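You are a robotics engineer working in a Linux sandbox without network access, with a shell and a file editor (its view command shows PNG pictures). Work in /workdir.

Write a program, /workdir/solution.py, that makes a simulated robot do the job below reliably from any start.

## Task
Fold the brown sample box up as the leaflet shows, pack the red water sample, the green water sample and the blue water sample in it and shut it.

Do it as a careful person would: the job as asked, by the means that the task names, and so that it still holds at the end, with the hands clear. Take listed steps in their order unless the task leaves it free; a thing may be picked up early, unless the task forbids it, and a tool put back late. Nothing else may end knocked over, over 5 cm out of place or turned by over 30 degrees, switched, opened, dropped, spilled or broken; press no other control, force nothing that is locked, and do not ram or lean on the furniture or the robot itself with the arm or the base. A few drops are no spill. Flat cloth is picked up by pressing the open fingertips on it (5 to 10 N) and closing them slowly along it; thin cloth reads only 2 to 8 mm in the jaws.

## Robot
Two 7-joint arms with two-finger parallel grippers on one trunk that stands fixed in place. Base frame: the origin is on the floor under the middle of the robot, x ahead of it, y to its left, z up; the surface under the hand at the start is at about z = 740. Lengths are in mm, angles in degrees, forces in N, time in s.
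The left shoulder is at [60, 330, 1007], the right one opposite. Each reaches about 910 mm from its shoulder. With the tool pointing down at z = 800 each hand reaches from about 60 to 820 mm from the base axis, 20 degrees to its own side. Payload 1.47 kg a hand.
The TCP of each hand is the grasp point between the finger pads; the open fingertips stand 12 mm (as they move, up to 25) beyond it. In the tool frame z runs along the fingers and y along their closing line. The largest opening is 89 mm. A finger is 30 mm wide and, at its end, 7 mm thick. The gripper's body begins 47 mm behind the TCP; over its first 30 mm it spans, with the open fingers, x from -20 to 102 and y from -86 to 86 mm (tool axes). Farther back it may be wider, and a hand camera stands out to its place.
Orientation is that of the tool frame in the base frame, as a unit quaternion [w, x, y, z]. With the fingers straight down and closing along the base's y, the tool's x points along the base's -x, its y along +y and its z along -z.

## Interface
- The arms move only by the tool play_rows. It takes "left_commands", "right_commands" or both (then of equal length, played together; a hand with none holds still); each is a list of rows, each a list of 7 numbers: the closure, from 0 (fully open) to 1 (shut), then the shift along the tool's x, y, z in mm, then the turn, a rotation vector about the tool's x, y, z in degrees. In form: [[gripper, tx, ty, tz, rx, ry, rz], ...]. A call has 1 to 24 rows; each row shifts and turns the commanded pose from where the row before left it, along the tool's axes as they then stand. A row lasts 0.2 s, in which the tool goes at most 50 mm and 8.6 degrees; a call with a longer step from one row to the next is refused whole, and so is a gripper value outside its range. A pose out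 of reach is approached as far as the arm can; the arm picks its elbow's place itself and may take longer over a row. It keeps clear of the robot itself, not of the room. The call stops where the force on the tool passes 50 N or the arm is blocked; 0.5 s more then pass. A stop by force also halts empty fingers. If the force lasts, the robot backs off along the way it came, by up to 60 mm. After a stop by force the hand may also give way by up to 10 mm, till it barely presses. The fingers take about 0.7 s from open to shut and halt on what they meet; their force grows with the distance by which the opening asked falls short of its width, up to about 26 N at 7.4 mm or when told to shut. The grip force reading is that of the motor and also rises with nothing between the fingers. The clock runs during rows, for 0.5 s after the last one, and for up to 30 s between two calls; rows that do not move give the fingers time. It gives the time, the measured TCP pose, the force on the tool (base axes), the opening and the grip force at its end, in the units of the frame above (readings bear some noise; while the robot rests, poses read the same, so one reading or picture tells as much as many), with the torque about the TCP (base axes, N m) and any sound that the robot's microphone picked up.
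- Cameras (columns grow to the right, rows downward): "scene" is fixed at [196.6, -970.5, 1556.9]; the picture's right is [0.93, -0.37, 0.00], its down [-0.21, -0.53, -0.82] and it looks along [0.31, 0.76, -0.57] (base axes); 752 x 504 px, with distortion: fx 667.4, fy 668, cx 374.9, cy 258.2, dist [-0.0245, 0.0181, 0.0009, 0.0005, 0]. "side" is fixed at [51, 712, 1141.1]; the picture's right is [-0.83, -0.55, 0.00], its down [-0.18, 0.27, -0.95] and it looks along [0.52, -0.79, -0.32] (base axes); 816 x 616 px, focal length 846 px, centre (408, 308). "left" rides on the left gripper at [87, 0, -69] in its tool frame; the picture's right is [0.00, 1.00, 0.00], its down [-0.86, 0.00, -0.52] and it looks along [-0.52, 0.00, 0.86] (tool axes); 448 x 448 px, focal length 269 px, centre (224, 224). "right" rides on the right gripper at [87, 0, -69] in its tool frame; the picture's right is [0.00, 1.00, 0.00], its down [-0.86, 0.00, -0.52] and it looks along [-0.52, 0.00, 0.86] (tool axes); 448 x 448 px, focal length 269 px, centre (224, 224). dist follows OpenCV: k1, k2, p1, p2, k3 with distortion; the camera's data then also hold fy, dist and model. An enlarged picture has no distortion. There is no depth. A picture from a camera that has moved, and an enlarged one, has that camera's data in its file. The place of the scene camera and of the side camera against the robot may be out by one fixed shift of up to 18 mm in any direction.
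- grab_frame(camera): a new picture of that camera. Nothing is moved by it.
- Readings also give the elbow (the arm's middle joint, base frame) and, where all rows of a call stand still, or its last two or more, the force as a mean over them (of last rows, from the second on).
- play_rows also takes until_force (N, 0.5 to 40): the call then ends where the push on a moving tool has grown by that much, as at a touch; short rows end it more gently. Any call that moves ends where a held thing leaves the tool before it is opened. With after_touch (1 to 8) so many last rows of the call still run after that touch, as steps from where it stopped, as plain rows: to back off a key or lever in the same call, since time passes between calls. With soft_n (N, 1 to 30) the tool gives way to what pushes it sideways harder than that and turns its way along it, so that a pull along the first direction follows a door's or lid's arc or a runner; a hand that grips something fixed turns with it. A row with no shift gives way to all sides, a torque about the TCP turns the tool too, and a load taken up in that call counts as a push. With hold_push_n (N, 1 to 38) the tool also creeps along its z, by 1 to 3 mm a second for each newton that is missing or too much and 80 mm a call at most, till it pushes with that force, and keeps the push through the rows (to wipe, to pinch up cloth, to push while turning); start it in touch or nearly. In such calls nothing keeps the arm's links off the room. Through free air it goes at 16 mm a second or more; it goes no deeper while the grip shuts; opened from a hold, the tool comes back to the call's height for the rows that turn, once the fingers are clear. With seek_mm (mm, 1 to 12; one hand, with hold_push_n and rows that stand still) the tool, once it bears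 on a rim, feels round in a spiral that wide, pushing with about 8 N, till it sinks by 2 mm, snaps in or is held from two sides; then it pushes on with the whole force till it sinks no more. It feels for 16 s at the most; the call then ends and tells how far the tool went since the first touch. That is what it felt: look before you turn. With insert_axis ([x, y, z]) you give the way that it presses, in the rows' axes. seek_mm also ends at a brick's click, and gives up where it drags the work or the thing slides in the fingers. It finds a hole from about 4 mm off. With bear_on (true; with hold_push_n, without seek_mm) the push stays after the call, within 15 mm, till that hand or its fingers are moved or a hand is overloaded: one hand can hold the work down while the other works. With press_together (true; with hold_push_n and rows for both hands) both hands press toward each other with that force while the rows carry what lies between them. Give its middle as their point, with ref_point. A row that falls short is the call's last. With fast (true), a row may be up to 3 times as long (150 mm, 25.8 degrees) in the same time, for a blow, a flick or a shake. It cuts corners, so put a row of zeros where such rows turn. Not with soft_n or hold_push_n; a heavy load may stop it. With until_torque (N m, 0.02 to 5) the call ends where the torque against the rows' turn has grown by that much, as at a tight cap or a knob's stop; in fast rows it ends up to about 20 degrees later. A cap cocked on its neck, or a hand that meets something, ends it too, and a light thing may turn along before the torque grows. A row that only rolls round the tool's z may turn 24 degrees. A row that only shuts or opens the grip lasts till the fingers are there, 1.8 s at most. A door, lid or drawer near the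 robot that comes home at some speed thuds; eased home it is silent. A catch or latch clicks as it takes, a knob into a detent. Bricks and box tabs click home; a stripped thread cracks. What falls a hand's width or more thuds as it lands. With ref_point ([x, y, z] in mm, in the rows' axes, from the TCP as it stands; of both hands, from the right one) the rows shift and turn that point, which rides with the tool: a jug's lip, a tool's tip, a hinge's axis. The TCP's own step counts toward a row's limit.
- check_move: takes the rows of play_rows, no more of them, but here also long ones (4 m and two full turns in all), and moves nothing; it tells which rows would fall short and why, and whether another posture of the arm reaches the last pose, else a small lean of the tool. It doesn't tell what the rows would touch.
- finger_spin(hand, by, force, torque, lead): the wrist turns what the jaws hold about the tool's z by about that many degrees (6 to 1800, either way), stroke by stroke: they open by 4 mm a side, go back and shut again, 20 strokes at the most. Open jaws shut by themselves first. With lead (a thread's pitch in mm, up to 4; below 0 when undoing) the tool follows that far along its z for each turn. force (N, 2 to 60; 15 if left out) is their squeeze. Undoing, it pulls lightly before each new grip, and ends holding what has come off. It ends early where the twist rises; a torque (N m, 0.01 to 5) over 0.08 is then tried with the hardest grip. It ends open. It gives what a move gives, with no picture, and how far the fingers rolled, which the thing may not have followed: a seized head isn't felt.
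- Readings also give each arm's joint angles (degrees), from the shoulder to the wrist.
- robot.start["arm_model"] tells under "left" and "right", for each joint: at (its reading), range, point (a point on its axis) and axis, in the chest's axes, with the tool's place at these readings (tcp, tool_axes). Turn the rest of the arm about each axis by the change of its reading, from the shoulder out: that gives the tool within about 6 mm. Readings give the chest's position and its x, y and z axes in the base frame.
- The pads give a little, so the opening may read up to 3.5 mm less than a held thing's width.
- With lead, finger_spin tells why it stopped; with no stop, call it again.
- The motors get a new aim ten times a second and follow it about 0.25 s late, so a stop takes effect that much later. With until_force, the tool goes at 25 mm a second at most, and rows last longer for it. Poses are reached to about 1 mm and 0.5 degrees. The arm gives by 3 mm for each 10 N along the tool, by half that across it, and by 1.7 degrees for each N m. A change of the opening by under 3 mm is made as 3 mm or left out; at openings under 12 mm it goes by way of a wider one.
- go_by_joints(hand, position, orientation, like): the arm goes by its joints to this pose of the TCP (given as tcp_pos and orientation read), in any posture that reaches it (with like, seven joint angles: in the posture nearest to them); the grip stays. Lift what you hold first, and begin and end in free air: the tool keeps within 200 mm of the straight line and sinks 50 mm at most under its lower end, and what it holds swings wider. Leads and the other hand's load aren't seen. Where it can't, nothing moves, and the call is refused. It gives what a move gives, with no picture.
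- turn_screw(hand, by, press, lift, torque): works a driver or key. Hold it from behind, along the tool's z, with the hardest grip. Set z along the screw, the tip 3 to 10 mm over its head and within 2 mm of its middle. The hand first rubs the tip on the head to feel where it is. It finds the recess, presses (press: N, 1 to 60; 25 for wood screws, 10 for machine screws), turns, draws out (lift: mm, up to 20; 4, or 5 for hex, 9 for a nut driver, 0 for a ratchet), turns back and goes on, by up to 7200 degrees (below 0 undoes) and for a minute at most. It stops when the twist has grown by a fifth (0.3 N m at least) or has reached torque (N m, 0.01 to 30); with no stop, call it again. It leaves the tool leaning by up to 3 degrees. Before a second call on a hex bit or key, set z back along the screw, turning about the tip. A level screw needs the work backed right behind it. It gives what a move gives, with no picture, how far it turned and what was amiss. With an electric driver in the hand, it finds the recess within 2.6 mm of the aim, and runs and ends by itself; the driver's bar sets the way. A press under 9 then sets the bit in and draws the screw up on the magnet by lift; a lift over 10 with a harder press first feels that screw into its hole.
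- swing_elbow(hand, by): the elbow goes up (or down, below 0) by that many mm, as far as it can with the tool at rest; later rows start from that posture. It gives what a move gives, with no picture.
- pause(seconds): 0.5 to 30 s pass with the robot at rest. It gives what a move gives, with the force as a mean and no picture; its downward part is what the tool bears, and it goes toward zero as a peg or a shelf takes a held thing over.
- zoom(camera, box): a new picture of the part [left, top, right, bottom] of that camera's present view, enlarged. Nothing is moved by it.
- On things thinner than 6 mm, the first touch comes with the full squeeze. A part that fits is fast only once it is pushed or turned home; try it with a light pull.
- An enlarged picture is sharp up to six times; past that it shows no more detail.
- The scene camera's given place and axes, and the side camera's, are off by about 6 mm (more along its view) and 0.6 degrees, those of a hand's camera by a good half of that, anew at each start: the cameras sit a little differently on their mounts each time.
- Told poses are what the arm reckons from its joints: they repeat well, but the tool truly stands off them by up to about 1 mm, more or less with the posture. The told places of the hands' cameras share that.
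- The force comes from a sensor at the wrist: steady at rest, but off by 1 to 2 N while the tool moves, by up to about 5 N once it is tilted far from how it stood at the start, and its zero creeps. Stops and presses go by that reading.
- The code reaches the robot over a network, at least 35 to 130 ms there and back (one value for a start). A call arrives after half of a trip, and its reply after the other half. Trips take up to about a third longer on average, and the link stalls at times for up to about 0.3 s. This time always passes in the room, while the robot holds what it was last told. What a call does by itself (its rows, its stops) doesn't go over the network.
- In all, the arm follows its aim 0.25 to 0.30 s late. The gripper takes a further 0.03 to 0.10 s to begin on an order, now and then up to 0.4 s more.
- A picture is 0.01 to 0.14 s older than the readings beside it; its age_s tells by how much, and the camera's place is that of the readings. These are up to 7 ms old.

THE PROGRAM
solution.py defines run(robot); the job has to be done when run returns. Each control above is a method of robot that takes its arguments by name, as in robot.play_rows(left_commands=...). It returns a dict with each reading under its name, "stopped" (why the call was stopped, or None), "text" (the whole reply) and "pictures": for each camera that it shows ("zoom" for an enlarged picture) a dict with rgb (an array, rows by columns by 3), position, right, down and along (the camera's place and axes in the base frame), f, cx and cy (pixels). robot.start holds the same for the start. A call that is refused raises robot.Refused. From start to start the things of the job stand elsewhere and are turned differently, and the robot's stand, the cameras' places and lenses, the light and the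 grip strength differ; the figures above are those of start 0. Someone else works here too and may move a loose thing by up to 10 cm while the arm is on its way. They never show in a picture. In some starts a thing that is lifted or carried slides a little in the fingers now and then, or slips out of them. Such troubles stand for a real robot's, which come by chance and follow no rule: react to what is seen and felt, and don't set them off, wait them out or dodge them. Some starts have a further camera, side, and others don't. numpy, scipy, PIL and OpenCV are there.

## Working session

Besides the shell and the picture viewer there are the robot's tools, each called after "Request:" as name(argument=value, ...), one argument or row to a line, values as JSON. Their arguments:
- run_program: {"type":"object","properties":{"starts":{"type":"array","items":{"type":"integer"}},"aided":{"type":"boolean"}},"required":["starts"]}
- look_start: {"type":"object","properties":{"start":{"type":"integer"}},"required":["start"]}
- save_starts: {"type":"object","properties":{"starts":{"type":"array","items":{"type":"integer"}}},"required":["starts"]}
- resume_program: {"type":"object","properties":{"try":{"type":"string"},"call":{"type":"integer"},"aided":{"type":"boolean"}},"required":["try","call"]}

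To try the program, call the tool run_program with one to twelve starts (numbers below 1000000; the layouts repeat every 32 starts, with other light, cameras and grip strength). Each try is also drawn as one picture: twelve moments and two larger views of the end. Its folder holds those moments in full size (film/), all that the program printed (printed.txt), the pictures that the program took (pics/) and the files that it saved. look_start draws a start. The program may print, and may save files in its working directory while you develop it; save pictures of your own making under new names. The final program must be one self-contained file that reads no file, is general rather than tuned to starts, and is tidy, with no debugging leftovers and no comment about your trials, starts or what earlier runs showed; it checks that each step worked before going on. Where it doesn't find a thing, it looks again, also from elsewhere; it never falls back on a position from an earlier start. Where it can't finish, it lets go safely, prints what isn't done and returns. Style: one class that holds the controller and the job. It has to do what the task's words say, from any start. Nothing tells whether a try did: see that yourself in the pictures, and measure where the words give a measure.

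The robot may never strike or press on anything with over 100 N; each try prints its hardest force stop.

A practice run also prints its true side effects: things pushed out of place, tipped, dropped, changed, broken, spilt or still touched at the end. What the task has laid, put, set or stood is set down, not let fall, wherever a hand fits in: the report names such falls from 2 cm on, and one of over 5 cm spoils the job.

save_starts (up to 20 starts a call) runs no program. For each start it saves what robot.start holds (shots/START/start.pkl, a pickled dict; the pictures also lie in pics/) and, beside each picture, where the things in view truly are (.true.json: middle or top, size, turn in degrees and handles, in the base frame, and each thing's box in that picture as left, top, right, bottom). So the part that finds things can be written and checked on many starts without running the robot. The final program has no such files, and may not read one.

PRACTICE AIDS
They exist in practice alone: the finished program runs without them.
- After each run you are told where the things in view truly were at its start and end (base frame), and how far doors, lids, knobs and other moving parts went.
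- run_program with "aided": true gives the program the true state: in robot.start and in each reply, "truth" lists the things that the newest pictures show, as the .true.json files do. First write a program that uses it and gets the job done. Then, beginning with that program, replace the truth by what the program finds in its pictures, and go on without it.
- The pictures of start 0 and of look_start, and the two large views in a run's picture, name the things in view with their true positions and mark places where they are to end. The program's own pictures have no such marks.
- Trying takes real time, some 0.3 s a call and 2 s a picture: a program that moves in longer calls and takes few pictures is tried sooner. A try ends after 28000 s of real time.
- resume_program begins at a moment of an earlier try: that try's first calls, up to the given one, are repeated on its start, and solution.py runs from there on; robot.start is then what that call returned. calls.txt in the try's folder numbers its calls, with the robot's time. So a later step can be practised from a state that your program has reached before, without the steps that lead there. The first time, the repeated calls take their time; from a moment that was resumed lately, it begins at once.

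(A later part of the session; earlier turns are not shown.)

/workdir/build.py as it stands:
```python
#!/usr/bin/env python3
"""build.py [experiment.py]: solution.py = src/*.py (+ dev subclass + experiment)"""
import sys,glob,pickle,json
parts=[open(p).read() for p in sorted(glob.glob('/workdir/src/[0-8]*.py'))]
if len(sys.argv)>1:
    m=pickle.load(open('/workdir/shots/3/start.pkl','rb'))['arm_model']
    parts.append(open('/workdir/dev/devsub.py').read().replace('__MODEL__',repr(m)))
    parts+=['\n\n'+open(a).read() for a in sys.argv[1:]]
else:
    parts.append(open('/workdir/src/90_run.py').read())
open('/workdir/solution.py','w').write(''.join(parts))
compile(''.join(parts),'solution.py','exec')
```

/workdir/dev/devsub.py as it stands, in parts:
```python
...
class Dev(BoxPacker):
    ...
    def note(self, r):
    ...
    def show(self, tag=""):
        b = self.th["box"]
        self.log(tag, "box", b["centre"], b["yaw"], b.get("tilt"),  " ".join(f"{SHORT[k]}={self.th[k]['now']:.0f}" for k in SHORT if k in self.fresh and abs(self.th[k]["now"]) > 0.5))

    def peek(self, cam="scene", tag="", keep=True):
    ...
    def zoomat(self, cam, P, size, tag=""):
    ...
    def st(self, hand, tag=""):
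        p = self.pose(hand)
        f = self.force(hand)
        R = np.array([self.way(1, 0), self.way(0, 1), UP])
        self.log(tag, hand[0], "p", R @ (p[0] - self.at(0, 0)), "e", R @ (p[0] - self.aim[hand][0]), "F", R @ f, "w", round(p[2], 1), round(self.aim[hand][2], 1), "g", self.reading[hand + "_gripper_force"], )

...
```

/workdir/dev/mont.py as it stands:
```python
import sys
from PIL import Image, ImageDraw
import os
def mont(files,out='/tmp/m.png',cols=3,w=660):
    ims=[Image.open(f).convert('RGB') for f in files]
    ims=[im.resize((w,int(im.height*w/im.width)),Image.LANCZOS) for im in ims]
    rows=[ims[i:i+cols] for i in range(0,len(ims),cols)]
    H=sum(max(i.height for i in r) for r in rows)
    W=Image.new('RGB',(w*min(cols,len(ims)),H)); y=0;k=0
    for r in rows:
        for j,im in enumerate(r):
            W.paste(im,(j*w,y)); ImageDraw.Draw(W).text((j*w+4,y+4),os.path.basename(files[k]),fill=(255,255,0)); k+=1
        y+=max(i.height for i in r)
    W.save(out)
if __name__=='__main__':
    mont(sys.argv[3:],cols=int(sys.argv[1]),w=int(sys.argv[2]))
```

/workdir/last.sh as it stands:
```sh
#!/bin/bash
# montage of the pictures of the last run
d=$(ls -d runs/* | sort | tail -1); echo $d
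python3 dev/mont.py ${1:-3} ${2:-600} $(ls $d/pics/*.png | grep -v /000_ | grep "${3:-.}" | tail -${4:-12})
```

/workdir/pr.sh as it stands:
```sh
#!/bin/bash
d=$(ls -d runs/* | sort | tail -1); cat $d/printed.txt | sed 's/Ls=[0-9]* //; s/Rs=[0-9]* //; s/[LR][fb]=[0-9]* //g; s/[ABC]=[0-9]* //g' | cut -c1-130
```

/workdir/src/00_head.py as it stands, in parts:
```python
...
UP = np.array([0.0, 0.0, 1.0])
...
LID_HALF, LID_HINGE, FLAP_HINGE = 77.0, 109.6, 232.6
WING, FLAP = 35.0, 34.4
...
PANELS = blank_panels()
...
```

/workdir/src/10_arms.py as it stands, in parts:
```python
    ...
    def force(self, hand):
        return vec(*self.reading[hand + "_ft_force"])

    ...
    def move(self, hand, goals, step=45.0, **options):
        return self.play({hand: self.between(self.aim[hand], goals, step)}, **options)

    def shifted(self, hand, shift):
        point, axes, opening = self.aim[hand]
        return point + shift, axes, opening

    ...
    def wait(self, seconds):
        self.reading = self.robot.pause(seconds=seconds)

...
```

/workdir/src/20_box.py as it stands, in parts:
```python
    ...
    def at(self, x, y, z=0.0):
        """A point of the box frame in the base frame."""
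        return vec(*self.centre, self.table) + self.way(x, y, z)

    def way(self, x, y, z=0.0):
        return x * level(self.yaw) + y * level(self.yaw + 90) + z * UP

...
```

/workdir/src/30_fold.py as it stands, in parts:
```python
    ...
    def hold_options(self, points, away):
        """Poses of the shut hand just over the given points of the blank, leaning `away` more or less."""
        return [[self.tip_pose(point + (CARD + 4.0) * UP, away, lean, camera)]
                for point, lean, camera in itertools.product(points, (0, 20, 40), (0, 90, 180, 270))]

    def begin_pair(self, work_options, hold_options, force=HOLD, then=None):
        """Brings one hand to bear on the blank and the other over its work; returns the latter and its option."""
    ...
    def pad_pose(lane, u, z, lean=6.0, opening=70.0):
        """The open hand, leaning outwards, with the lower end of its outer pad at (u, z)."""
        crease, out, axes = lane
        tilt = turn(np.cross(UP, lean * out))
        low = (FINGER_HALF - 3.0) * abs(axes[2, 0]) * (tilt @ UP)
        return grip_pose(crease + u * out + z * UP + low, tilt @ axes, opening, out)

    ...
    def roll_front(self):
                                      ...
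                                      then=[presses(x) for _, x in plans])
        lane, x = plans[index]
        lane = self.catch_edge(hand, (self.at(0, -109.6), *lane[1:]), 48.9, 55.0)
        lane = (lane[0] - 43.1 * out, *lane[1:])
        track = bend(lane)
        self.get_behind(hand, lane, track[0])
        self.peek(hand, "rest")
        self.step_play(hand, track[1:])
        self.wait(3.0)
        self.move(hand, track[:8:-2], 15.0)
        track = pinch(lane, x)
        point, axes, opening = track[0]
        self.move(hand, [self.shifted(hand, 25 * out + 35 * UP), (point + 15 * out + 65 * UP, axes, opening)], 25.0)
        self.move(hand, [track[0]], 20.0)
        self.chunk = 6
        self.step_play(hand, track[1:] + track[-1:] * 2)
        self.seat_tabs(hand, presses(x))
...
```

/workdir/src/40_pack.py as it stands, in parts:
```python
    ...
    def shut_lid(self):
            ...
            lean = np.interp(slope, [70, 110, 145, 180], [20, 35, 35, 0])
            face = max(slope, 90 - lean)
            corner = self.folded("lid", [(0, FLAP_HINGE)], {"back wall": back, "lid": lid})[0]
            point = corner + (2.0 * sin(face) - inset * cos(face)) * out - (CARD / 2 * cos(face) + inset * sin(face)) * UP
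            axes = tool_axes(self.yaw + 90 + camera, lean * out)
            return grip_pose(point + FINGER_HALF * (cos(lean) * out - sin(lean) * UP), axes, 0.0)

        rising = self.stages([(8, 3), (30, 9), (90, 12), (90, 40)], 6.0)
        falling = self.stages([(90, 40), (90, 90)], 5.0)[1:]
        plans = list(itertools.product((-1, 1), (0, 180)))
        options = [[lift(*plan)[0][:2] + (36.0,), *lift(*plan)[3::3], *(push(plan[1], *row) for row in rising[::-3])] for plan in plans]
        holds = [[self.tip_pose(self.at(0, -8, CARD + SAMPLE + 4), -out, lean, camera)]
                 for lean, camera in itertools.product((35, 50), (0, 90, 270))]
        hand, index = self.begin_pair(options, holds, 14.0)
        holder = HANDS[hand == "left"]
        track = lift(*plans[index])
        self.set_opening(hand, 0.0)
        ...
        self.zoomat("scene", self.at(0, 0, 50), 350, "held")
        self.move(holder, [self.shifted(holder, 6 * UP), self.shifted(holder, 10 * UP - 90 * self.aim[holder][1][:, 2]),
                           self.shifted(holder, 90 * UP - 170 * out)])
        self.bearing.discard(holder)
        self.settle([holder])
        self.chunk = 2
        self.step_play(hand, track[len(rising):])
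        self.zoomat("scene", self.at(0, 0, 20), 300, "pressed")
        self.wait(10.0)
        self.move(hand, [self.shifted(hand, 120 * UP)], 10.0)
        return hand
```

Request:
resume_program(
  try="runs/041_start3",
  call=327,
  aided=true,
)

```text
start 3: the program ran to its end; ended at 594 s after 61 calls; force stops 0; side effects: none; picture: runs/044_start3/film.png
truly, at the start (base frame, mm): brown sample box middle [411.0, -29.0, 741.0], turned -90.0 degrees; red water sample middle [525.0, -215.0, 754.0], turned 37.0 degrees; brown sample box inside top [412.0, -29.0, 743.0], turned -90.0 degrees; green water sample middle [722.0, -172.0, 754.0], turned 161.0 degrees; blue water sample middle [650.0, 210.0, 754.0], turned 4.0 degrees; brown sample box right side middle [411.0, -132.0, 741.0], turned to 0.0 degrees (shut 90.0, open 0.0); brown sample box right back ear middle [498.0, -132.0, 741.0], turned to 0.0 degrees (shut 90.0, open 0.0); brown sample box right front ear middle [320.0, -132.0, 741.0], turned to -0.0 degrees (shut 90.0, open 0.0); brown sample box left side middle [411.0, 74.0, 741.0], turned to 0.0 degrees (shut 90.0, open 0.0); brown sample box left front ear middle [320.0, 74.0, 741.0], turned to -0.0 degrees (shut 90.0, open 0.0); brown sample box right lid wing middle [585.0, -122.0, 741.0], turned to 0.0 degrees (shut 90.0, open 0.0); brown sample box left back ear middle [498.0, 74.0, 741.0], turned to 0.0 degrees (shut 90.0, open 0.0); brown sample box front wall middle [322.0, -29.0, 741.0], turned to -0.0 degrees (shut 90.0, open 0.0); brown sample box back wall middle [499.0, -29.0, 741.0], turned to -0.0 degrees (shut 90.0, open 0.0); brown sample box wall top middle [298.0, -29.0, 741.0], turned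 to -0.0 degrees (shut 90.0, open 0.0); brown sample box inner wall middle [273.0, -29.0, 741.0], turned to -0.0 degrees (shut 90.0, open 0.0)
truly, at the end (base frame, mm): brown sample box middle [442.0, -74.0, 741.0], turned 0.0 degrees; red water sample middle [396.0, -71.0, 757.0], turned -90.0 degrees; green water sample middle [438.0, -75.0, 757.0], turned -91.0 degrees; blue water sample middle [488.0, -74.0, 757.0], turned -91.0 degrees; brown sample box lid flap middle [442.0, -27.0, 886.0], turned to 103.3 degrees (shut 90.0, open 0.0); brown sample box lid middle [442.0, 3.0, 835.0], turned to 53.4 degrees (shut 90.0, open 0.0); brown sample box left lid wing middle [367.0, -12.0, 833.0], turned to 95.4 degrees (shut 90.0, open 0.0); brown sample box right lid wing middle [522.0, -13.0, 833.0], turned to 81.5 degrees (shut 90.0, open 0.0); brown sample box wall top middle [442.0, -138.0, 785.0], turned to 88.3 degrees (shut 90.0, open 0.0); brown sample box front wall middle [441.0, -141.0, 763.0], turned to 89.3 degrees (shut 90.0, open 0.0); brown sample box inner wall middle [442.0, -134.0, 764.0], turned to 90.7 degrees (shut 90.0, open 0.0); brown sample box left front ear middle [387.0, -137.0, 763.0], turned to 89.5 degrees (shut 90.0, open 0.0); brown sample box left side middle [360.0, -74.0, 763.0], turned to 89.7 degrees (shut 90.0, open 0.0); brown sample box right side middle [524.0, -75.0, 763.0], turned to 89.1 degrees (shut 90.0, open 0.0); brown sample box right back ear middle [500.0, -11.0, 763.0], turned to 87.8 degrees (shut 90.0, open 0.0); brown sample box left back ear middle [385.0, -9.0, 763.0], turned to 86.6 degrees (shut 90.0, open 0.0)
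truly, parts that move: brown sample box right side turns from 90 (shut) to 0 (open) degrees: 0 at the start, 0 to 89.1 on the way, 89.1 at the end; brown sample box right back ear turns from 90 (shut) to 0 (open) degrees: 0 at the start, 0 to 90.1 on the way, 87.8 at the end; brown sample box right front ear turns from 90 (shut) to 0 (open) degrees: -0 at the start, -0 to 89.5 on the way, 89.5 at the end; brown sample box left side turns from 90 (shut) to 0 (open) degrees: 0 at the start, 0 to 89.9 on the way, 89.7 at the end; brown sample box left front ear turns from 90 (shut) to 0 (open) degrees: -0 at the start, -0 to 89.5 on the way, 89.5 at the end; brown sample box right lid wing turns from 90 (shut) to 0 (open) degrees: 0 at the start, 0 to 90.1 on the way, 81.5 at the end; brown sample box left back ear turns from 90 (shut) to 0 (open) degrees: 0 at the start, 0 to 90.1 on the way, 86.6 at the end; brown sample box front wall turns from 90 (shut) to 0 (open) degrees: -0 at the start, -0 to 89.3 on the way, 89.3 at the end
 -0.5 -0.1] F [-0.3  0.3 -0.8] w 0.0 0.0 g 21.6
[555]  box [442.0, -69.0, 741.0] 0.0 0 Ls=90 Rs=89 Lb=86 Rb=88 A=89 B=88 C=91 D=43 L=9 Lw=95 F=104
[556] row9 l p [ -0.2 147.  155. ] e [-0.2 -0.5  0.2] F [-0.7  1.   0. ] w 0.0 0.0 g 21.9
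[556]  box [442.0, -69.0, 741.0] 0.0 0 Ls=90 Rs=89 Lb=87 Rb=88 A=89 B=88 C=91 D=60 L=11 Lw=95 F=104
[558] row12 l p [ -0.5 102.8 163. ] e [-0.5 -0.3 -0.1] F [ 0.3  0.7 -0.4] w 0.0 0.0 g 20.8
[558]  box [442.0, -69.0, 741.0] 0.0 0 Ls=90 Rs=89 Rb=89 A=89 B=88 C=91 D=79 L=10 Lw=95 Rw=81 F=104
[559] row15 l p [ -0.3  62.7 156.4] e [-0.3 -0.  -0.2] F [ 0.5  1.3 -0.2] w 0.0 0.0 g 21.7
[559]  box [442.0, -69.0, 741.0] 0.0 0 Ls=90 Rs=89 Rb=90 A=89 B=88 C=91 D=91 L=17 Lw=95 Rw=81 F=104
[560] row18 l p [ -0.2  34.5 142.5] e [-0.2 -0.6 -0.5] F [0.4 0.9 0. ] w 0.0 0.0 g 22.4
[560]  box [442.0, -69.0, 741.0] 0.0 0 Ls=90 Rs=89 Rb=90 A=89 B=88 C=91 D=91 L=34 Lw=95 Rw=81 F=104
[561] row21 l p [ -0.3  26.3 136.4] e [-0.3 -0.5 -0.5] F [0.2 0.7 0.7] w 0.0 0.0 g 22.1
[561]  box [442.0, -69.0, 741.0] 0.0 0 Ls=90 Rs=89 Rb=90 A=89 B=88 C=91 D=91 L=40 Lw=95 Rw=81 F=104
[561] held box [442.0, -69.0, 741.0] 0.0 0 Ls=90 Rs=89 Lf=90 Rb=90 A=89 B=88 C=91 D=91 L=40 Lw=95 Rw=81 F=104
[564] row2 l p [ -0.4  13.4 123.3] e [-0.4 -0.2 -0.9] F [0.3 0.5 1.1] w 0.0 0.0 g 21.9
[564]  box [442.0, -70.0, 741.0] 0.0 0 Ls=90 Rs=89 Lb=90 Rb=90 A=89 B=88 C=91 D=91 L=50 Lw=95 Rw=86 F=104
[566] row4 l p [ -0.5   1.5 110.8] e [-0.5 -0.2 -0.7] F [0.9 0.  1.1] w 0.0 0.0 g 21.9
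[566]  box [442.0, -73.0, 741.0] 0.0 0 Ls=90 Rs=89 Lb=90 Rb=90 A=89 B=88 C=91 D=91 L=59 Lw=95 Rw=86 F=104
[567] row6 l p [ -0.7 -10.2  97.9] e [-0.7 -1.2 -1.3] F [ 0.1 -0.3  0.9] w 0.0 0.0 g 22.3
[567]  box [442.0, -75.0, 741.0] 0.0 0 Ls=90 Rs=89 Lf=90 Lb=90 A=89 B=88 C=91 D=91 L=70 Lw=95 Rw=87 F=104
[568] row8 l p [ -0.7 -17.7  84.7] e [-0.7 -0.2 -0.5] F [-0.8  0.2  1.5] w 0.0 0.0 g 21.7
[568]  box [442.0, -75.0, 741.0] 0.0 0 Ls=90 Rs=89 Lf=90 Lb=90 A=89 B=88 C=91 D=91 L=79 Lw=95 Rw=87 F=104
[569] row10 l p [ -0.2 -24.3  69.6] e [-0.2 -0.8 -0.4] F [-0.5  0.3  1.1] w 0.0 0.0 g 21.5
[569]  box [442.0, -74.0, 741.0] 0.0 0 Ls=90 Rs=89 Lf=90 A=89 B=88 C=91 D=91 L=90 Lw=95 Rw=87 F=103
[569] pressed box [442.0, -74.0, 741.0] 0.0 0 Ls=90 Rs=89 Lf=90 Rf=90 A=89 B=88 C=91 L=90 Lw=95 Rw=87 F=103
[583] shut box [442.0, -74.0, 741.0] 0.0 0 Ls=90 Rs=89 Lf=90 Rf=90 Rb=88 A=89 B=88 C=91 L=53 Lw=95 Rw=82 F=103
[594]  box [442.0, -74.0, 741.0] 0.0 0 Ls=90 Rs=89 Lf=90 Lb=87 Rb=88 A=89 B=88 C=91 L=53 Lw=95 Rw=82 F=103
```

```bash
cd /workdir && ./pr.sh | head -22; ./last.sh 3 600 zoom 6
```

```text
[492]  box [441.0, -69.0, 741.0] 0.0 0 Rw=81
[492] pair 12 left 1 right 8
[499] drift [ 2.7  0.8 -0. ]
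[503] rest box [441.0, -69.0, 741.0] 0.0 0 Lw=96 Rw=81 F=97
[506] row99 l p [  0.2 195.2  31.4] e [0.2 0.3 3.3] F [-1.3  1.6  7.7] w 30.4 30.0 g 0.9
[506] most box [441.0, -69.0, 741.0] 0.0 0 Lw=96 Rw=81 F=172
[531] free box [441.0, -69.0, 741.0] 0.0 0 Lw=95 Rw=81 F=104
[531] pair 28 left 2 right 3
[537] drift [ 1.  -1.1 -0. ]
[543] row99 l p [ 76.3 115.5 128.5] e [-0.7  1.8  1. ] F [-2.7  3.5  3.2] w 2.8 0.0 g 24.8
[543] lifted box [442.0, -68.0, 741.0] 0.0 0 D=45 L=14 Rw=90 F=104
[547] released box [442.0, -69.0, 741.0] 0.0 0 Rw=81 F=104
[554] row3 l p [ -0.5 227.7  84.6] e [-0.5 -0.5 -0.1] F [-0.4  1.  -0.1] w 0.0 0.0 g 22.2
[554]  box [442.0, -69.0, 741.0] 0.0 0 L=4 Lw=95 Rw=81 F=104
[555] row6 l p [ -1.1 192.6 126.7] e [-1.1 -0.5 -0.1] F [-0.3  0.3 -0.8] w 0.0 0.0 g 21.6
[555]  box [442.0, -69.0, 741.0] 0.0 0 D=43 L=9 Lw=95 F=104
[556] row9 l p [ -0.2 147.  155. ] e [-0.2 -0.5  0.2] F [-0.7  1.   0. ] w 0.0 0.0 g 21.9
[556]  box [442.0, -69.0, 741.0] 0.0 0 D=60 L=11 Lw=95 F=104
[558] row12 l p [ -0.5 102.8 163. ] e [-0.5 -0.3 -0.1] F [ 0.3  0.7 -0.4] w 0.0 0.0 g 20.8
[558]  box [442.0, -69.0, 741.0] 0.0 0 D=79 L=10 Lw=95 Rw=81 F=104
[559] row15 l p [ -0.3  62.7 156.4] e [-0.3 -0.  -0.2] F [ 0.5  1.3 -0.2] w 0.0 0.0 g 21.7
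[559]  box [442.0, -69.0, 741.0] 0.0 0 D=91 L=17 Lw=95 Rw=81 F=104
runs/044_start3
```

View /tmp/m.png

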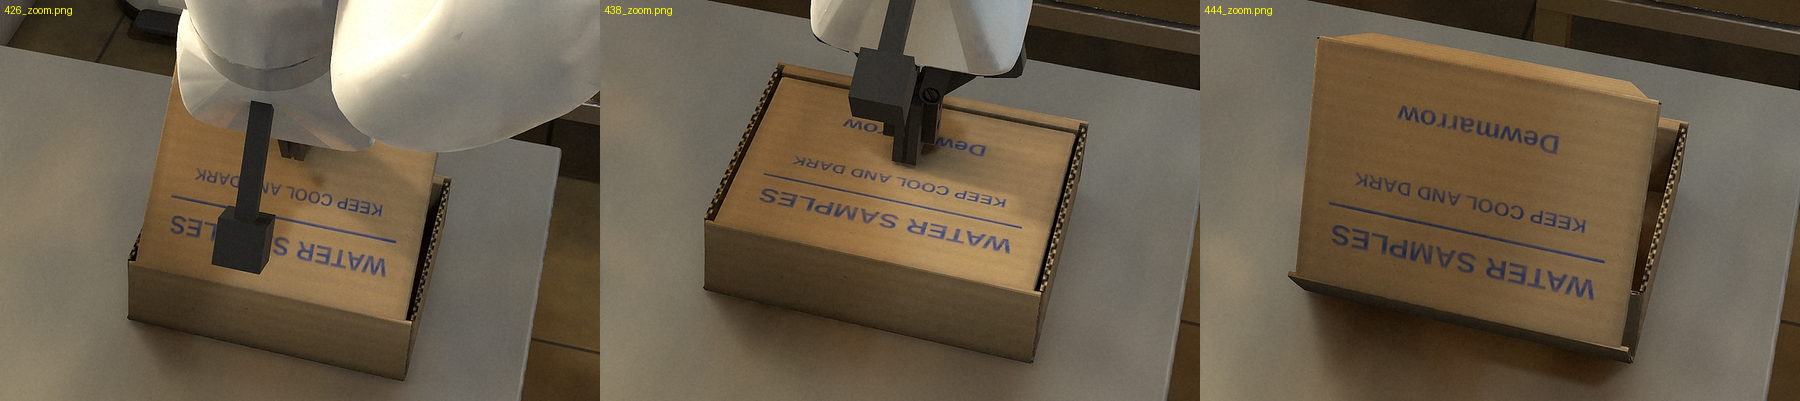

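```bash
cd /workdir && tail -8 runs/044_start3/calls.txt; cat > exp/e3.py <<'EOF'
def run(robot):
    d = Dev(robot)
    hand = "left"
    for k in range(7):
        d.move(hand, [d.shifted(hand, -2.0 * UP)], 2.0)
        d.st(hand, "deeper")
        d.peek(hand)
        if d.force(hand)[2] > 22: break
    d.zoomat("scene", d.at(0, 0, 20), 300, "pressed")
    for k in range(6):
        d.move(hand, [d.shifted(hand, 4.0 * UP)], 2.0)
        d.st(hand, "up")
        d.peek(hand)
    d.move(hand, [d.shifted(hand, 100 * UP)], 10.0)
    d.wait(3)
    d.zoomat("scene", d.at(0, 0, 20), 300, "free")
EOF
python3 build.py exp/e3.py; ls runs/*/pics/*zoom.png | head -20; ls /tmp/*.png
```

```text
381 569.4 s play_rows
382 569.4 s grab_frame
383 569.5 s zoom
384 580.1 s pause
385 583.0 s play_rows
386 583.1 s grab_frame
387 593.6 s pause
388 593.7 s zoom
runs/003_start6/pics/001_zoom.png
runs/003_start6/pics/002_zoom.png
runs/003_start6/pics/003_zoom.png
runs/003_start6/pics/004_zoom.png
runs/003_start6/pics/005_zoom.png
runs/003_start6/pics/006_zoom.png
runs/004_start3/pics/004_zoom.png
runs/004_start3/pics/007_zoom.png
runs/004_start3/pics/011_zoom.png
runs/004_start3/pics/015_zoom.png
runs/005_start3/pics/014_zoom.png
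runs/007_start3/pics/005_zoom.png
runs/007_start3/pics/008_zoom.png
runs/007_start3/pics/012_zoom.png
runs/007_start3/pics/015_zoom.png
runs/007_start3/pics/018_zoom.png
runs/007_start3/pics/021_zoom.png
runs/008_start3/pics/026_zoom.png
runs/008_start3/pics/032_zoom.png
runs/009_start3/pics/024_zoom.png
/tmp/m.png
/tmp/m2.png
/tmp/z.png
```

Request:
resume_program(
  try="runs/044_start3",
  call=382,
  aided=true,
)

```text
start 3: the program ran to its end; ended at 588 s after 31 calls; force stops 0; side effects: none; picture: runs/045_start3/film.png
truly, at the start (base frame, mm): brown sample box middle [411.0, -29.0, 741.0], turned -90.0 degrees; red water sample middle [525.0, -215.0, 754.0], turned 37.0 degrees; brown sample box inside top [412.0, -29.0, 743.0], turned -90.0 degrees; green water sample middle [722.0, -172.0, 754.0], turned 161.0 degrees; blue water sample middle [650.0, 210.0, 754.0], turned 4.0 degrees; brown sample box right side middle [411.0, -132.0, 741.0], turned to 0.0 degrees (shut 90.0, open 0.0); brown sample box right back ear middle [498.0, -132.0, 741.0], turned to 0.0 degrees (shut 90.0, open 0.0); brown sample box right front ear middle [320.0, -132.0, 741.0], turned to -0.0 degrees (shut 90.0, open 0.0); brown sample box left side middle [411.0, 74.0, 741.0], turned to 0.0 degrees (shut 90.0, open 0.0); brown sample box left front ear middle [320.0, 74.0, 741.0], turned to -0.0 degrees (shut 90.0, open 0.0); brown sample box right lid wing middle [585.0, -122.0, 741.0], turned to 0.0 degrees (shut 90.0, open 0.0); brown sample box left back ear middle [498.0, 74.0, 741.0], turned to 0.0 degrees (shut 90.0, open 0.0); brown sample box front wall middle [322.0, -29.0, 741.0], turned to -0.0 degrees (shut 90.0, open 0.0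); brown sample box back wall middle [499.0, -29.0, 741.0], turned to -0.0 degrees (shut 90.0, open 0.0); brown sample box wall top middle [298.0, -29.0, 741.0], turned to -0.0 degrees (shut 90.0, open 0.0); brown sample box inner wall middle [273.0, -29.0, 741.0], turned to -0.0 degrees (shut 90.0, open 0.0)
truly, at the end (base frame, mm): brown sample box middle [442.0, -75.0, 741.0], turned 0.0 degrees; red water sample middle [397.0, -72.0, 757.0], turned -90.0 degrees; green water sample middle [439.0, -75.0, 757.0], turned -91.0 degrees; blue water sample middle [488.0, -74.0, 757.0], turned -91.0 degrees; brown sample box lid flap middle [443.0, -32.0, 884.0], turned to 103.3 degrees (shut 90.0, open 0.0); brown sample box lid middle [443.0, 0.0, 834.0], turned to 55.4 degrees (shut 90.0, open 0.0); brown sample box left lid wing middle [367.0, -15.0, 832.0], turned to 95.4 degrees (shut 90.0, open 0.0); brown sample box wall top middle [442.0, -138.0, 785.0], turned to 88.3 degrees (shut 90.0, open 0.0); brown sample box right lid wing middle [522.0, -16.0, 832.0], turned to 81.5 degrees (shut 90.0, open 0.0); brown sample box inner wall middle [442.0, -134.0, 764.0], turned to 90.7 degrees (shut 90.0, open 0.0); brown sample box front wall middle [442.0, -142.0, 763.0], turned to 89.3 degrees (shut 90.0, open 0.0); brown sample box left front ear middle [387.0, -138.0, 763.0], turned to 89.5 degrees (shut 90.0, open 0.0); brown sample box left side middle [361.0, -74.0, 763.0], turned to 89.7 degrees (shut 90.0, open 0.0); brown sample box right side middle [524.0, -75.0, 763.0], turned to 89.5 degrees (shut 90.0, open 0.0); brown sample box left back ear middle [386.0, -10.0, 763.0], turned to 86.6 degrees (shut 90.0, open 0.0); brown sample box right back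 ear middle [500.0, -11.0, 763.0], turned to 87.8 degrees (shut 90.0, open 0.0)
truly, parts that move: brown sample box right side turns from 90 (shut) to 0 (open) degrees: 0 at the start, 0 to 89.5 on the way, 89.5 at the end; brown sample box right back ear turns from 90 (shut) to 0 (open) degrees: 0 at the start, 0 to 90.1 on the way, 87.8 at the end; brown sample box right front ear turns from 90 (shut) to 0 (open) degrees: -0 at the start, -0 to 89.5 on the way, 89.5 at the end; brown sample box left side turns from 90 (shut) to 0 (open) degrees: 0 at the start, 0 to 89.9 on the way, 89.7 at the end; brown sample box left front ear turns from 90 (shut) to 0 (open) degrees: -0 at the start, -0 to 89.5 on the way, 89.5 at the end; brown sample box right lid wing turns from 90 (shut) to 0 (open) degrees: 0 at the start, 0 to 90.1 on the way, 81.5 at the end; brown sample box left back ear turns from 90 (shut) to 0 (open) degrees: 0 at the start, 0 to 90.7 on the way, 86.6 at the end; brown sample box front wall turns from 90 (shut) to 0 (open) degrees: -0 at the start, -0 to 89.3 on the way, 89.3 at the end
3
[571] deeper l p [ -0.2 -20.2  65.7] e [0.2 0.2 0.3] F [-0.6 -0.2  3.2] w 0.0 0.0 g 21.8
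[571]  box [442.0, -74.0, 741.0] 0.0 0 Ls=90 Rs=90 Lb=90 A=89 B=88 C=91 D=91 L=93 Lw=95 Rw=88 F=103
[572] deeper l p [ -0.2 -20.2  65.5] e [0.2 0.2 2.1] F [-2.   1.1  6.5] w 0.0 0.0 g 21.9
[572]  box [442.0, -74.0, 741.0] 0.0 0 Ls=90 Rs=90 Lb=90 A=89 B=88 C=91 D=91 L=93 Lw=95 Rw=88 F=103
[573] deeper l p [ -0.1 -20.3  65.4] e [0.3 0.1 4. ] F [-3.2  2.3  9.9] w 0.0 0.0 g 22.1
[573]  box [442.0, -75.0, 741.0] 0.0 0 Ls=90 Rs=90 Lb=90 A=89 B=88 C=91 D=91 L=93 Lw=95 Rw=88 F=104
[574] deeper l p [  0.  -20.4  65.3] e [0.4 0.  5.9] F [-3.9  3.2 12. ] w 0.0 0.0 g 22.1
[574]  box [442.0, -75.0, 741.0] 0.0 0 Ls=90 Rs=90 Lb=90 A=89 B=88 C=91 D=91 L=93 Lw=95 Rw=88 F=104
[574] deeper l p [  0.  -20.5  65.1] e [ 0.4 -0.1  7.7] F [-5.3  4.4 15.4] w 0.0 0.0 g 22.2
[574]  box [442.0, -75.0, 741.0] 0.0 0 Ls=90 Rs=90 Lb=90 A=89 B=88 C=91 D=91 L=93 Lw=95 Rw=88 F=104
[575] deeper l p [  0.1 -20.6  65.1] e [ 0.5 -0.2  9.7] F [-4.4  4.1 17.7] w 0.0 0.0 g 22.1
[575]  box [442.0, -75.0, 741.0] 0.0 0 Ls=90 Rs=90 Lb=91 A=89 B=88 C=91 D=91 L=93 Lw=95 Rw=88 F=104
[575] pressed box [442.0, -75.0, 741.0] 0.0 0 Ls=90 Rs=90 Lf=90 Rf=90 A=89 B=88 C=91 L=93 Lw=95 Rw=88 F=104
[576] up l p [  0.1 -20.6  65.2] e [ 0.5 -0.2  5.8] F [-2.6  2.3 12.7] w 0.0 0.0 g 22.0
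[576]  box [442.0, -75.0, 741.0] 0.0 0 Ls=90 Rs=90 Lf=90 Rf=90 A=89 B=88 C=91 L=93 Lw=95 Rw=88 F=104
[578] up l p [  0.1 -20.5  65.4] e [ 0.5 -0.1  2. ] F [ 0.1 -0.6  5.9] w 0.0 0.0 g 21.7
[578]  box [442.0, -75.0, 741.0] 0.0 0 Ls=90 Rs=90 Lf=90 Rf=90 A=89 B=88 C=91 L=93 Lw=95 Rw=88 F=105
[579] up l p [ -0.4 -20.1  66.7] e [ 0.   0.3 -0.7] F [-0.4 -0.1  0.6] w 0.0 0.0 g 22.0
[579]  box [442.0, -75.0, 741.0] 0.0 0 Ls=90 Rs=90 Lf=90 Rf=90 A=89 B=88 C=91 L=93 Lw=95 Rw=88 F=103
[580] up l p [ -0.4 -20.2  70.6] e [ 0.   0.2 -0.8] F [-0.4  0.4  0.1] w 0.0 0.0 g 21.7
[580]  box [442.0, -75.0, 741.0] 0.0 0 Ls=90 Rs=90 Lf=90 Rf=90 A=89 B=88 C=91 L=90 Lw=95 Rw=87 F=103
[581] up l p [ -0.6 -19.8  75.2] e [-0.2  0.6 -0.2] F [-0.4  0.4  0.6] w 0.0 0.0 g 22.0
[581]  box [442.0, -75.0, 741.0] 0.0 0 Ls=90 Rs=90 Lf=90 Rf=90 A=89 B=88 C=91 L=89 Lw=95 Rw=87 F=103
[582] up l p [ -0.5 -19.7  78.5] e [-0.1  0.7 -0.9] F [-0.6  0.5  0.8] w 0.0 0.0 g 22.0
[582]  box [442.0, -75.0, 741.0] 0.0 0 Ls=90 Rs=90 Lf=90 Rf=90 A=89 B=88 C=91 D=87 L=88 Lw=95 Rw=87 F=103
[588] free box [442.0, -75.0, 741.0] 0.0 0 Ls=90 Rs=90 Lf=90 Lb=87 Rb=88 A=89 B=88 C=91 L=55 Lw=95 Rw=82 F=103
```

```bash
cd /workdir && python3 dev/mont.py 3 600 runs/003_start6/pics/00[1-6]_zoom.png
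```

```text
(no output)
```

View /tmp/m.png

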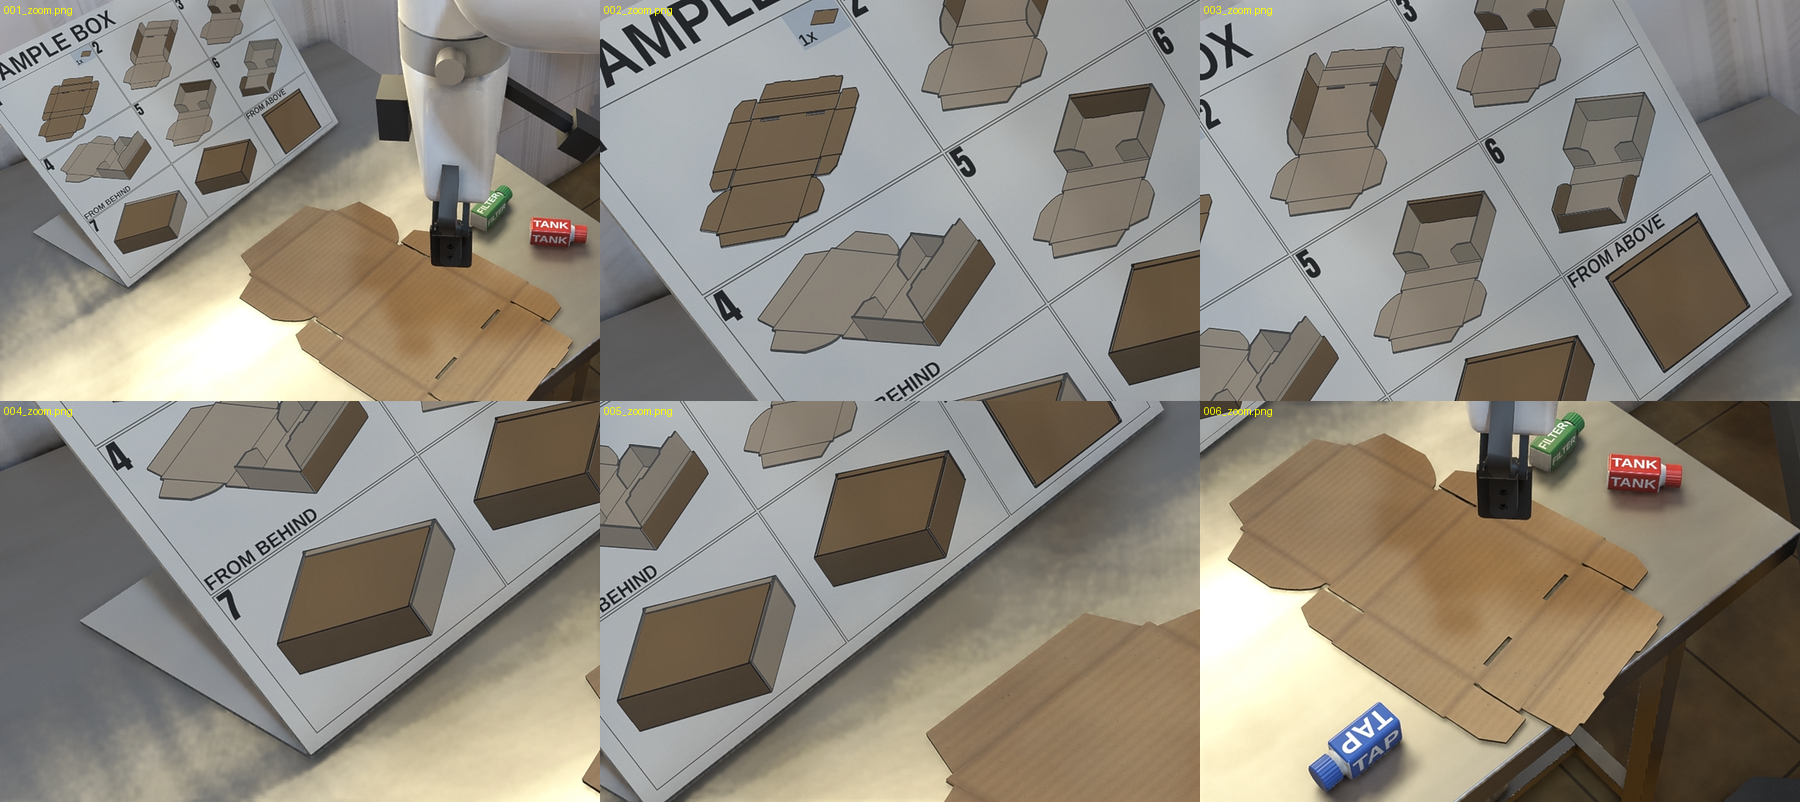

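```bash
cd /workdir && python3 - <<'EOF'
p='src/40_pack.py'
s=open(p).read()
s=s.replace("[(90, 40), (90, 90)], 5.0","[(90, 40), (90, 58), (80, 82), (80, 92), (90, 92), (91, 95)], 4.0")
s=s.replace("self.wait(10.0)","self.wait(3.0)")
open(p,'w').write(s)
EOF
cat > exp/e1.py <<'EOF'
def run(robot):
    d = Dev(robot)
    d.angles.update({k: 90 for k in PANELS if "side" in k or "ear" in k or "wing" in k or k in ("front wall", "wall top", "inner wall", "flap")})
    d.show()
    d.peek(d.shut_lid(), "shut")
    d.wait(3)
    d.zoomat("scene", d.at(0, 0, 20), 300)
EOF
python3 build.py exp/e1.py
```

```text
(no output)
```

Request:
resume_program(
  try="runs/041_start3",
  call=327,
  aided=true,
)

```text
start 3: the program ran to its end; ended at 546 s after 55 calls; force stops 0; side effects: none; picture: runs/046_start3/film.png
truly, at the start (base frame, mm): brown sample box middle [411.0, -29.0, 741.0], turned -90.0 degrees; red water sample middle [525.0, -215.0, 754.0], turned 37.0 degrees; brown sample box inside top [412.0, -29.0, 743.0], turned -90.0 degrees; green water sample middle [722.0, -172.0, 754.0], turned 161.0 degrees; blue water sample middle [650.0, 210.0, 754.0], turned 4.0 degrees; brown sample box right side middle [411.0, -132.0, 741.0], turned to 0.0 degrees (shut 90.0, open 0.0); brown sample box right back ear middle [498.0, -132.0, 741.0], turned to 0.0 degrees (shut 90.0, open 0.0); brown sample box right front ear middle [320.0, -132.0, 741.0], turned to -0.0 degrees (shut 90.0, open 0.0); brown sample box left side middle [411.0, 74.0, 741.0], turned to 0.0 degrees (shut 90.0, open 0.0); brown sample box left front ear middle [320.0, 74.0, 741.0], turned to -0.0 degrees (shut 90.0, open 0.0); brown sample box right lid wing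 middle [585.0, -122.0, 741.0], turned to 0.0 degrees (shut 90.0, open 0.0); brown sample box left back ear middle [498.0, 74.0, 741.0], turned to 0.0 degrees (shut 90.0, open 0.0); brown sample box front wall middle [322.0, -29.0, 741.0], turned to -0.0 degrees (shut 90.0, open 0.0); brown sample box back wall middle [499.0, -29.0, 741.0], turned to -0.0 degrees (shut 90.0, open 0.0); brown sample box wall top middle [298.0, -29.0, 741.0], turned to -0.0 degrees (shut 90.0, open 0.0); brown sample box inner wall middle [273.0, -29.0, 741.0], turned to -0.0 degrees (shut 90.0, open 0.0)
truly, at the end (base frame, mm): brown sample box middle [442.0, -74.0, 741.0], turned 0.0 degrees; red water sample middle [396.0, -71.0, 757.0], turned -90.0 degrees; brown sample box inside top [442.0, -72.0, 743.0], turned 0.0 degrees; green water sample middle [442.0, -72.0, 757.0], turned -90.0 degrees; blue water sample middle [488.0, -73.0, 757.0], turned -90.0 degrees; brown sample box lid flap middle [442.0, -28.0, 888.0], turned to 96.8 degrees (shut 90.0, open 0.0); brown sample box lid middle [442.0, 4.0, 835.0], turned to 53.2 degrees (shut 90.0, open 0.0); brown sample box left lid wing middle [367.0, -12.0, 833.0], turned to 95.4 degrees (shut 90.0, open 0.0); brown sample box wall top middle [442.0, -137.0, 785.0], turned to 88.4 degrees (shut 90.0, open 0.0); brown sample box right lid wing middle [521.0, -12.0, 833.0], turned to 81.5 degrees (shut 90.0, open 0.0); brown sample box inner wall middle [442.0, -134.0, 764.0], turned to 90.7 degrees (shut 90.0, open 0.0); brown sample box front wall middle [442.0, -141.0, 763.0], turned to 89.3 degrees (shut 90.0, open 0.0); brown sample box left front ear middle [388.0, -137.0, 763.0], turned to 89.5 degrees (shut 90.0,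 open 0.0); brown sample box left side middle [361.0, -74.0, 763.0], turned to 89.8 degrees (shut 90.0, open 0.0); brown sample box right side middle [524.0, -74.0, 763.0], turned to 89.5 degrees (shut 90.0, open 0.0); brown sample box left back ear middle [385.0, -9.0, 763.0], turned to 86.6 degrees (shut 90.0, open 0.0)
truly, parts that move: brown sample box right side turns from 90 (shut) to 0 (open) degrees: 0 at the start, 0 to 89.5 on the way, 89.5 at the end; brown sample box right back ear turns from 90 (shut) to 0 (open) degrees: 0 at the start, 0 to 90.1 on the way, 90.1 at the end; brown sample box right front ear turns from 90 (shut) to 0 (open) degrees: -0 at the start, -0 to 89.5 on the way, 89.5 at the end; brown sample box left side turns from 90 (shut) to 0 (open) degrees: 0 at the start, 0 to 89.9 on the way, 89.8 at the end; brown sample box left front ear turns from 90 (shut) to 0 (open) degrees: -0 at the start, -0 to 89.5 on the way, 89.5 at the end; brown sample box right lid wing turns from 90 (shut) to 0 (open) degrees: 0 at the start, 0 to 90.5 on the way, 81.5 at the end; brown sample box left back ear turns from 90 (shut) to 0 (open) degrees: 0 at the start, 0 to 90.1 on the way, 86.6 at the end; brown sample box front wall turns from 90 (shut) to 0 (open) degrees: -0 at the start, -0 to 89.3 on the way, 89.3 at the end
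] F [0.1 0.4 0. ] w 0.0 0.0 g 21.8
[522]  box [442.0, -68.0, 741.0] 0.0 0 Ls=90 Rs=89 Rb=90 A=89 B=88 C=91 D=91 L=34 Lw=95 Rw=81 F=97
[523] row21 l p [ -0.4  26.  136.5] e [-0.4 -0.8 -0.4] F [-0.2  1.   0.3] w 0.0 0.0 g 22.2
[523]  box [442.0, -68.0, 741.0] 0.0 0 Ls=90 Rs=89 Rb=90 A=89 B=88 C=91 D=91 L=40 Lw=95 Rw=81 F=97
[523] held box [442.0, -68.0, 741.0] 0.0 0 Ls=90 Rs=89 Lf=90 Rb=90 A=89 B=88 C=91 D=91 L=40 Lw=95 Rw=81 F=97
[527] row2 l p [ -0.4  17.  127.2] e [-0.4 -0.1 -0.8] F [0.3 0.5 0.4] w 0.0 0.0 g 21.8
[527]  box [442.0, -70.0, 741.0] 0.0 0 Ls=90 Rs=89 Lb=90 Rb=90 A=89 B=88 C=91 D=91 L=47 Lw=95 Rw=84 F=97
[528] row4 l p [ -0.5   7.5 116.6] e [-0.5 -1.  -1.2] F [-0.6  0.6  0.7] w 0.0 0.0 g 22.0
[528]  box [442.0, -70.0, 741.0] 0.0 0 Ls=90 Rs=89 Lb=90 Rb=90 A=89 B=88 C=91 D=91 L=54 Lw=95 Rw=86 F=97
[529] row6 l p [  0.    2.1 109.9] e [ 0.  -0.5 -1.2] F [-0.1  0.4  0.5] w 0.0 0.0 g 21.7
[529]  box [442.0, -72.0, 741.0] 0.0 0 Ls=90 Rs=89 Lb=90 Rb=90 A=89 B=88 C=91 D=91 L=59 Lw=95 Rw=86 F=97
[530] row8 l p [  0.3  -0.9 104.5] e [ 0.3 -0.7 -0.9] F [-0.4  0.3  0.9] w 0.0 0.0 g 21.9
[530]  box [442.0, -73.0, 741.0] 0.0 0 Ls=90 Rs=89 Lb=90 Rb=90 A=89 B=88 C=91 D=91 L=63 Lw=95 Rw=87 F=97
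[531] row10 l p [-0.5 -3.3 98.5] e [-0.5 -0.8 -0.7] F [-0.8  0.1  1. ] w 0.0 0.0 g 22.3
[531]  box [442.0, -73.0, 741.0] 0.0 0 Ls=90 Rs=89 Lf=90 Lb=90 A=89 B=88 C=91 D=91 L=68 Lw=95 Rw=87 F=97
[532] row12 l p [-0.5 -7.  90.5] e [-0.5 -0.6 -0.8] F [-0.7  0.6  1.1] w 0.0 0.0 g 21.6
[532]  box [442.0, -73.0, 741.0] 0.0 0 Ls=90 Rs=89 Lf=90 Lb=90 A=89 B=88 C=91 D=91 L=74 Lw=95 Rw=87 F=97
[533] row14 l p [ -0.3 -12.4  80.7] e [-0.3 -1.  -0.9] F [-0.6  0.1  2.1] w 0.0 0.0 g 21.8
[533]  box [442.0, -73.0, 741.0] 0.0 0 Ls=90 Rs=89 Lf=90 Lb=90 A=89 B=88 C=91 D=91 L=82 Lw=95 Rw=87 F=97
[534] row16 l p [  0.  -21.2  71.4] e [ 0.  -0.9 -0.6] F [-1.1  0.4  1.4] w 0.0 0.0 g 21.6
[534]  box [442.0, -73.0, 741.0] 0.0 0 Ls=90 Rs=89 Lf=90 Lb=90 A=89 B=88 C=91 D=91 L=89 Lw=95 Rw=87 F=97
[535] row18 l p [  1.  -25.1  65.7] e [ 1.  -1.3  6.7] F [-2.5  4.  14. ] w 0.0 0.0 g 21.9
[535]  box [442.0, -74.0, 741.0] 0.0 0 Ls=90 Rs=89 Lf=90 Rb=90 A=89 B=88 C=91 D=91 L=93 Lw=95 Rw=88 F=97
[535] pressed box [442.0, -74.0, 741.0] 0.0 0 Ls=90 Rs=89 Lf=90 Rf=90 A=89 B=88 C=91 D=91 L=93 Lw=95 Rw=88 F=97
[542] shut box [442.0, -74.0, 741.0] 0.0 0 Ls=90 Rs=90 Lf=90 Rf=90 A=89 B=88 C=91 L=53 Lw=95 Rw=82 F=97
[546]  box [442.0, -74.0, 741.0] 0.0 0 Ls=90 Rs=90 Lf=90 Lb=87 A=89 B=88 C=91 L=53 Lw=95 Rw=82 F=97
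```

```bash
cd /workdir; cat > exp/e3.py <<'EOF'
def run(robot):
    d = Dev(robot)
    d.angles.update({k: 90 for k in PANELS if "side" in k or "ear" in k or "wing" in k or k in ("front wall", "wall top", "inner wall", "flap")})
    s = 1
    crease, out, reach = d.at(s * LID_HALF, 186), d.way(s, 0), WING
    lanes = d.lanes(crease, out, [0.0])
    P = lambda l, u: d.pad_pose(l, u, 22, 0, 30)
    options = [[d.pad_pose(l, 20, 50, 0, 30), P(l, -15), P(l, 55)] for l in lanes]
    hand, index = d.begin_pair(options, d.hold_options([d.at(-s * x, 186) for x in (50, 40)], -out), 20)
    l = lanes[index]
    d.move(hand, [P(l, 20)], 10)
    def meas(u):
        d.move(hand, [P(l, u)], 3)
        d.wait(1.0)
        f = d.force(hand)
        d.note(robot.grab_frame(camera=hand))
        print("u", u, "F %.2f %.2f" % (f @ out, f[2]), d.th["right lid wing"]["now"], "right lid wing" in d.fresh)
    for u in (20, 5, 3, 1, -2, -6, -12, -6, -2, 1, 3, 5, 20, 36, 39, 42, 46, 52, 20, 52):
        meas(u)
    d.wait(10)
    meas(52); meas(20)
EOF
python3 build.py exp/e3.py
```

```text
(no output)
```

Request:
resume_program(
  try="runs/041_start3",
  call=327,
  aided=true,
)

```text
start 3: the program ran to its end; ended at 575 s after 74 calls; force stops 0; side effects: sample box lid is still touched; picture: runs/047_start3/film.png
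truly, at the start (base frame, mm): brown sample box middle [411.0, -29.0, 741.0], turned -90.0 degrees; red water sample middle [525.0, -215.0, 754.0], turned 37.0 degrees; brown sample box inside top [412.0, -29.0, 743.0], turned -90.0 degrees; green water sample middle [722.0, -172.0, 754.0], turned 161.0 degrees; blue water sample middle [650.0, 210.0, 754.0], turned 4.0 degrees; brown sample box right side middle [411.0, -132.0, 741.0], turned to 0.0 degrees (shut 90.0, open 0.0); brown sample box right back ear middle [498.0, -132.0, 741.0], turned to 0.0 degrees (shut 90.0, open 0.0); brown sample box right front ear middle [320.0, -132.0, 741.0], turned to -0.0 degrees (shut 90.0, open 0.0); brown sample box left side middle [411.0, 74.0, 741.0], turned to 0.0 degrees (shut 90.0, open 0.0); brown sample box left front ear middle [320.0, 74.0, 741.0], turned to -0.0 degrees (shut 90.0, open 0.0); brown sample box right lid wing middle [585.0, -122.0, 741.0], turned to 0.0 degrees (shut 90.0, open 0.0); brown sample box left back ear middle [498.0, 74.0, 741.0], turned to 0.0 degrees (shut 90.0, open 0.0); brown sample box front wall middle [322.0, -29.0, 741.0], turned to -0.0 degrees (shut 90.0, open 0.0); brown sample box back wall middle [499.0, -29.0, 741.0], turned to -0.0 degrees (shut 90.0, open 0.0); brown sample box wall top middle [298.0, -29.0, 741.0], turned to -0.0 degrees (shut 90.0, open 0.0); brown sample box inner wall middle [273.0, -29.0, 741.0], turned to -0.0 degrees (shut 90.0, open 0.0)
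truly, at the end (base frame, mm): brown sample box middle [442.0, -67.0, 742.0], turned 0.0 degrees; red water sample middle [396.0, -65.0, 757.0], turned -90.0 degrees; green water sample middle [441.0, -65.0, 757.0], turned -90.0 degrees; blue water sample middle [487.0, -66.0, 757.0], turned -91.0 degrees; brown sample box right lid wing middle [526.0, 107.0, 756.0], turned to 63.1 degrees (shut 90.0, open 0.0); brown sample box left lid wing middle [367.0, 107.0, 757.0], turned to 95.4 degrees (shut 90.0, open 0.0); brown sample box lid middle [442.0, 105.0, 741.0], turned to 0.0 degrees (shut 90.0, open 0.0); brown sample box lid flap middle [442.0, 164.0, 758.0], turned to 96.8 degrees (shut 90.0, open 0.0); brown sample box back wall middle [442.0, 22.0, 741.0], turned to -0.1 degrees (shut 90.0, open 0.0); brown sample box left back ear middle [385.0, -2.0, 763.0], turned to 86.2 degrees (shut 90.0, open 0.0); brown sample box right back ear middle [499.0, -2.0, 763.0], turned to 87.5 degrees (shut 90.0, open 0.0); brown sample box right side middle [524.0, -67.0, 763.0], turned to 89.0 degrees (shut 90.0, open 0.0); brown sample box left side middle [360.0, -66.0, 763.0], turned to 89.7 degrees (shut 90.0, open 0.0); brown sample box wall top middle [442.0, -130.0, 785.0], turned to 88.3 degrees (shut 90.0, open 0.0); brown sample box front wall middle [442.0, -133.0, 763.0], turned to 89.3 degrees (shut 90.0, open 0.0); filled bottle middle [706.0, 220.0, 512.0], turned -90.0 degrees
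truly, parts that move: brown sample box right side turns from 90 (shut) to 0 (open) degrees: 0 at the start, 0 to 89 on the way, 89 at the end; brown sample box right back ear turns from 90 (shut) to 0 (open) degrees: 0 at the start, 0 to 87.5 on the way, 87.5 at the end; brown sample box right front ear turns from 90 (shut) to 0 (open) degrees: -0 at the start, -0 to 89.5 on the way, 89.5 at the end; brown sample box left side turns from 90 (shut) to 0 (open) degrees: 0 at the start, 0 to 89.9 on the way, 89.7 at the end; brown sample box left front ear turns from 90 (shut) to 0 (open) degrees: -0 at the start, -0 to -0 on the way, -0 at the end; brown sample box right lid wing turns from 90 (shut) to 0 (open) degrees: 0 at the start, 0 to 121.9 on the way, 63.1 at the end; brown sample box left back ear turns from 90 (shut) to 0 (open) degrees: 0 at the start, 0 to 86.3 on the way, 86.2 at the end; brown sample box front wall turns from 90 (shut) to 0 (open) degrees: -0 at the start, -0 to 89.3 on the way, 89.3 at the end
[492] pair 29 left 1 right 20
[500] drift [ 1.   0.5 -0. ]
u 20 F -0.50 0.40 81.1 True
u 5 F -0.30 0.30 85.2 True
u 3 F 0.20 0.10 87.7 True
u 1 F 0.70 -0.10 92.2 True
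u -2 F 0.80 -0.20 100.3 True
u -6 F 1.60 0.00 109.2 True
u -12 F 1.60 0.00 121.9 True
u -6 F 0.90 1.00 108.9 True
u -2 F 0.40 -0.10 101.8 True
u 1 F 0.20 0.00 93.8 True
u 3 F 0.00 -0.20 89.1 True
u 5 F -0.30 -0.10 86.3 True
u 20 F -0.70 0.10 81.3 True
u 36 F -0.40 0.20 74.0 True
u 39 F -1.00 0.00 67.6 True
u 42 F -0.60 0.00 61.3 True
u 46 F -1.20 0.20 53.5 True
u 52 F -0.80 0.50 44.7 True
u 20 F -0.40 0.00 63.1 True
u 52 F -0.70 0.80 45.0 True
u 52 F -0.70 0.80 45.1 True
u 20 F -0.10 -0.20 63.1 True
```

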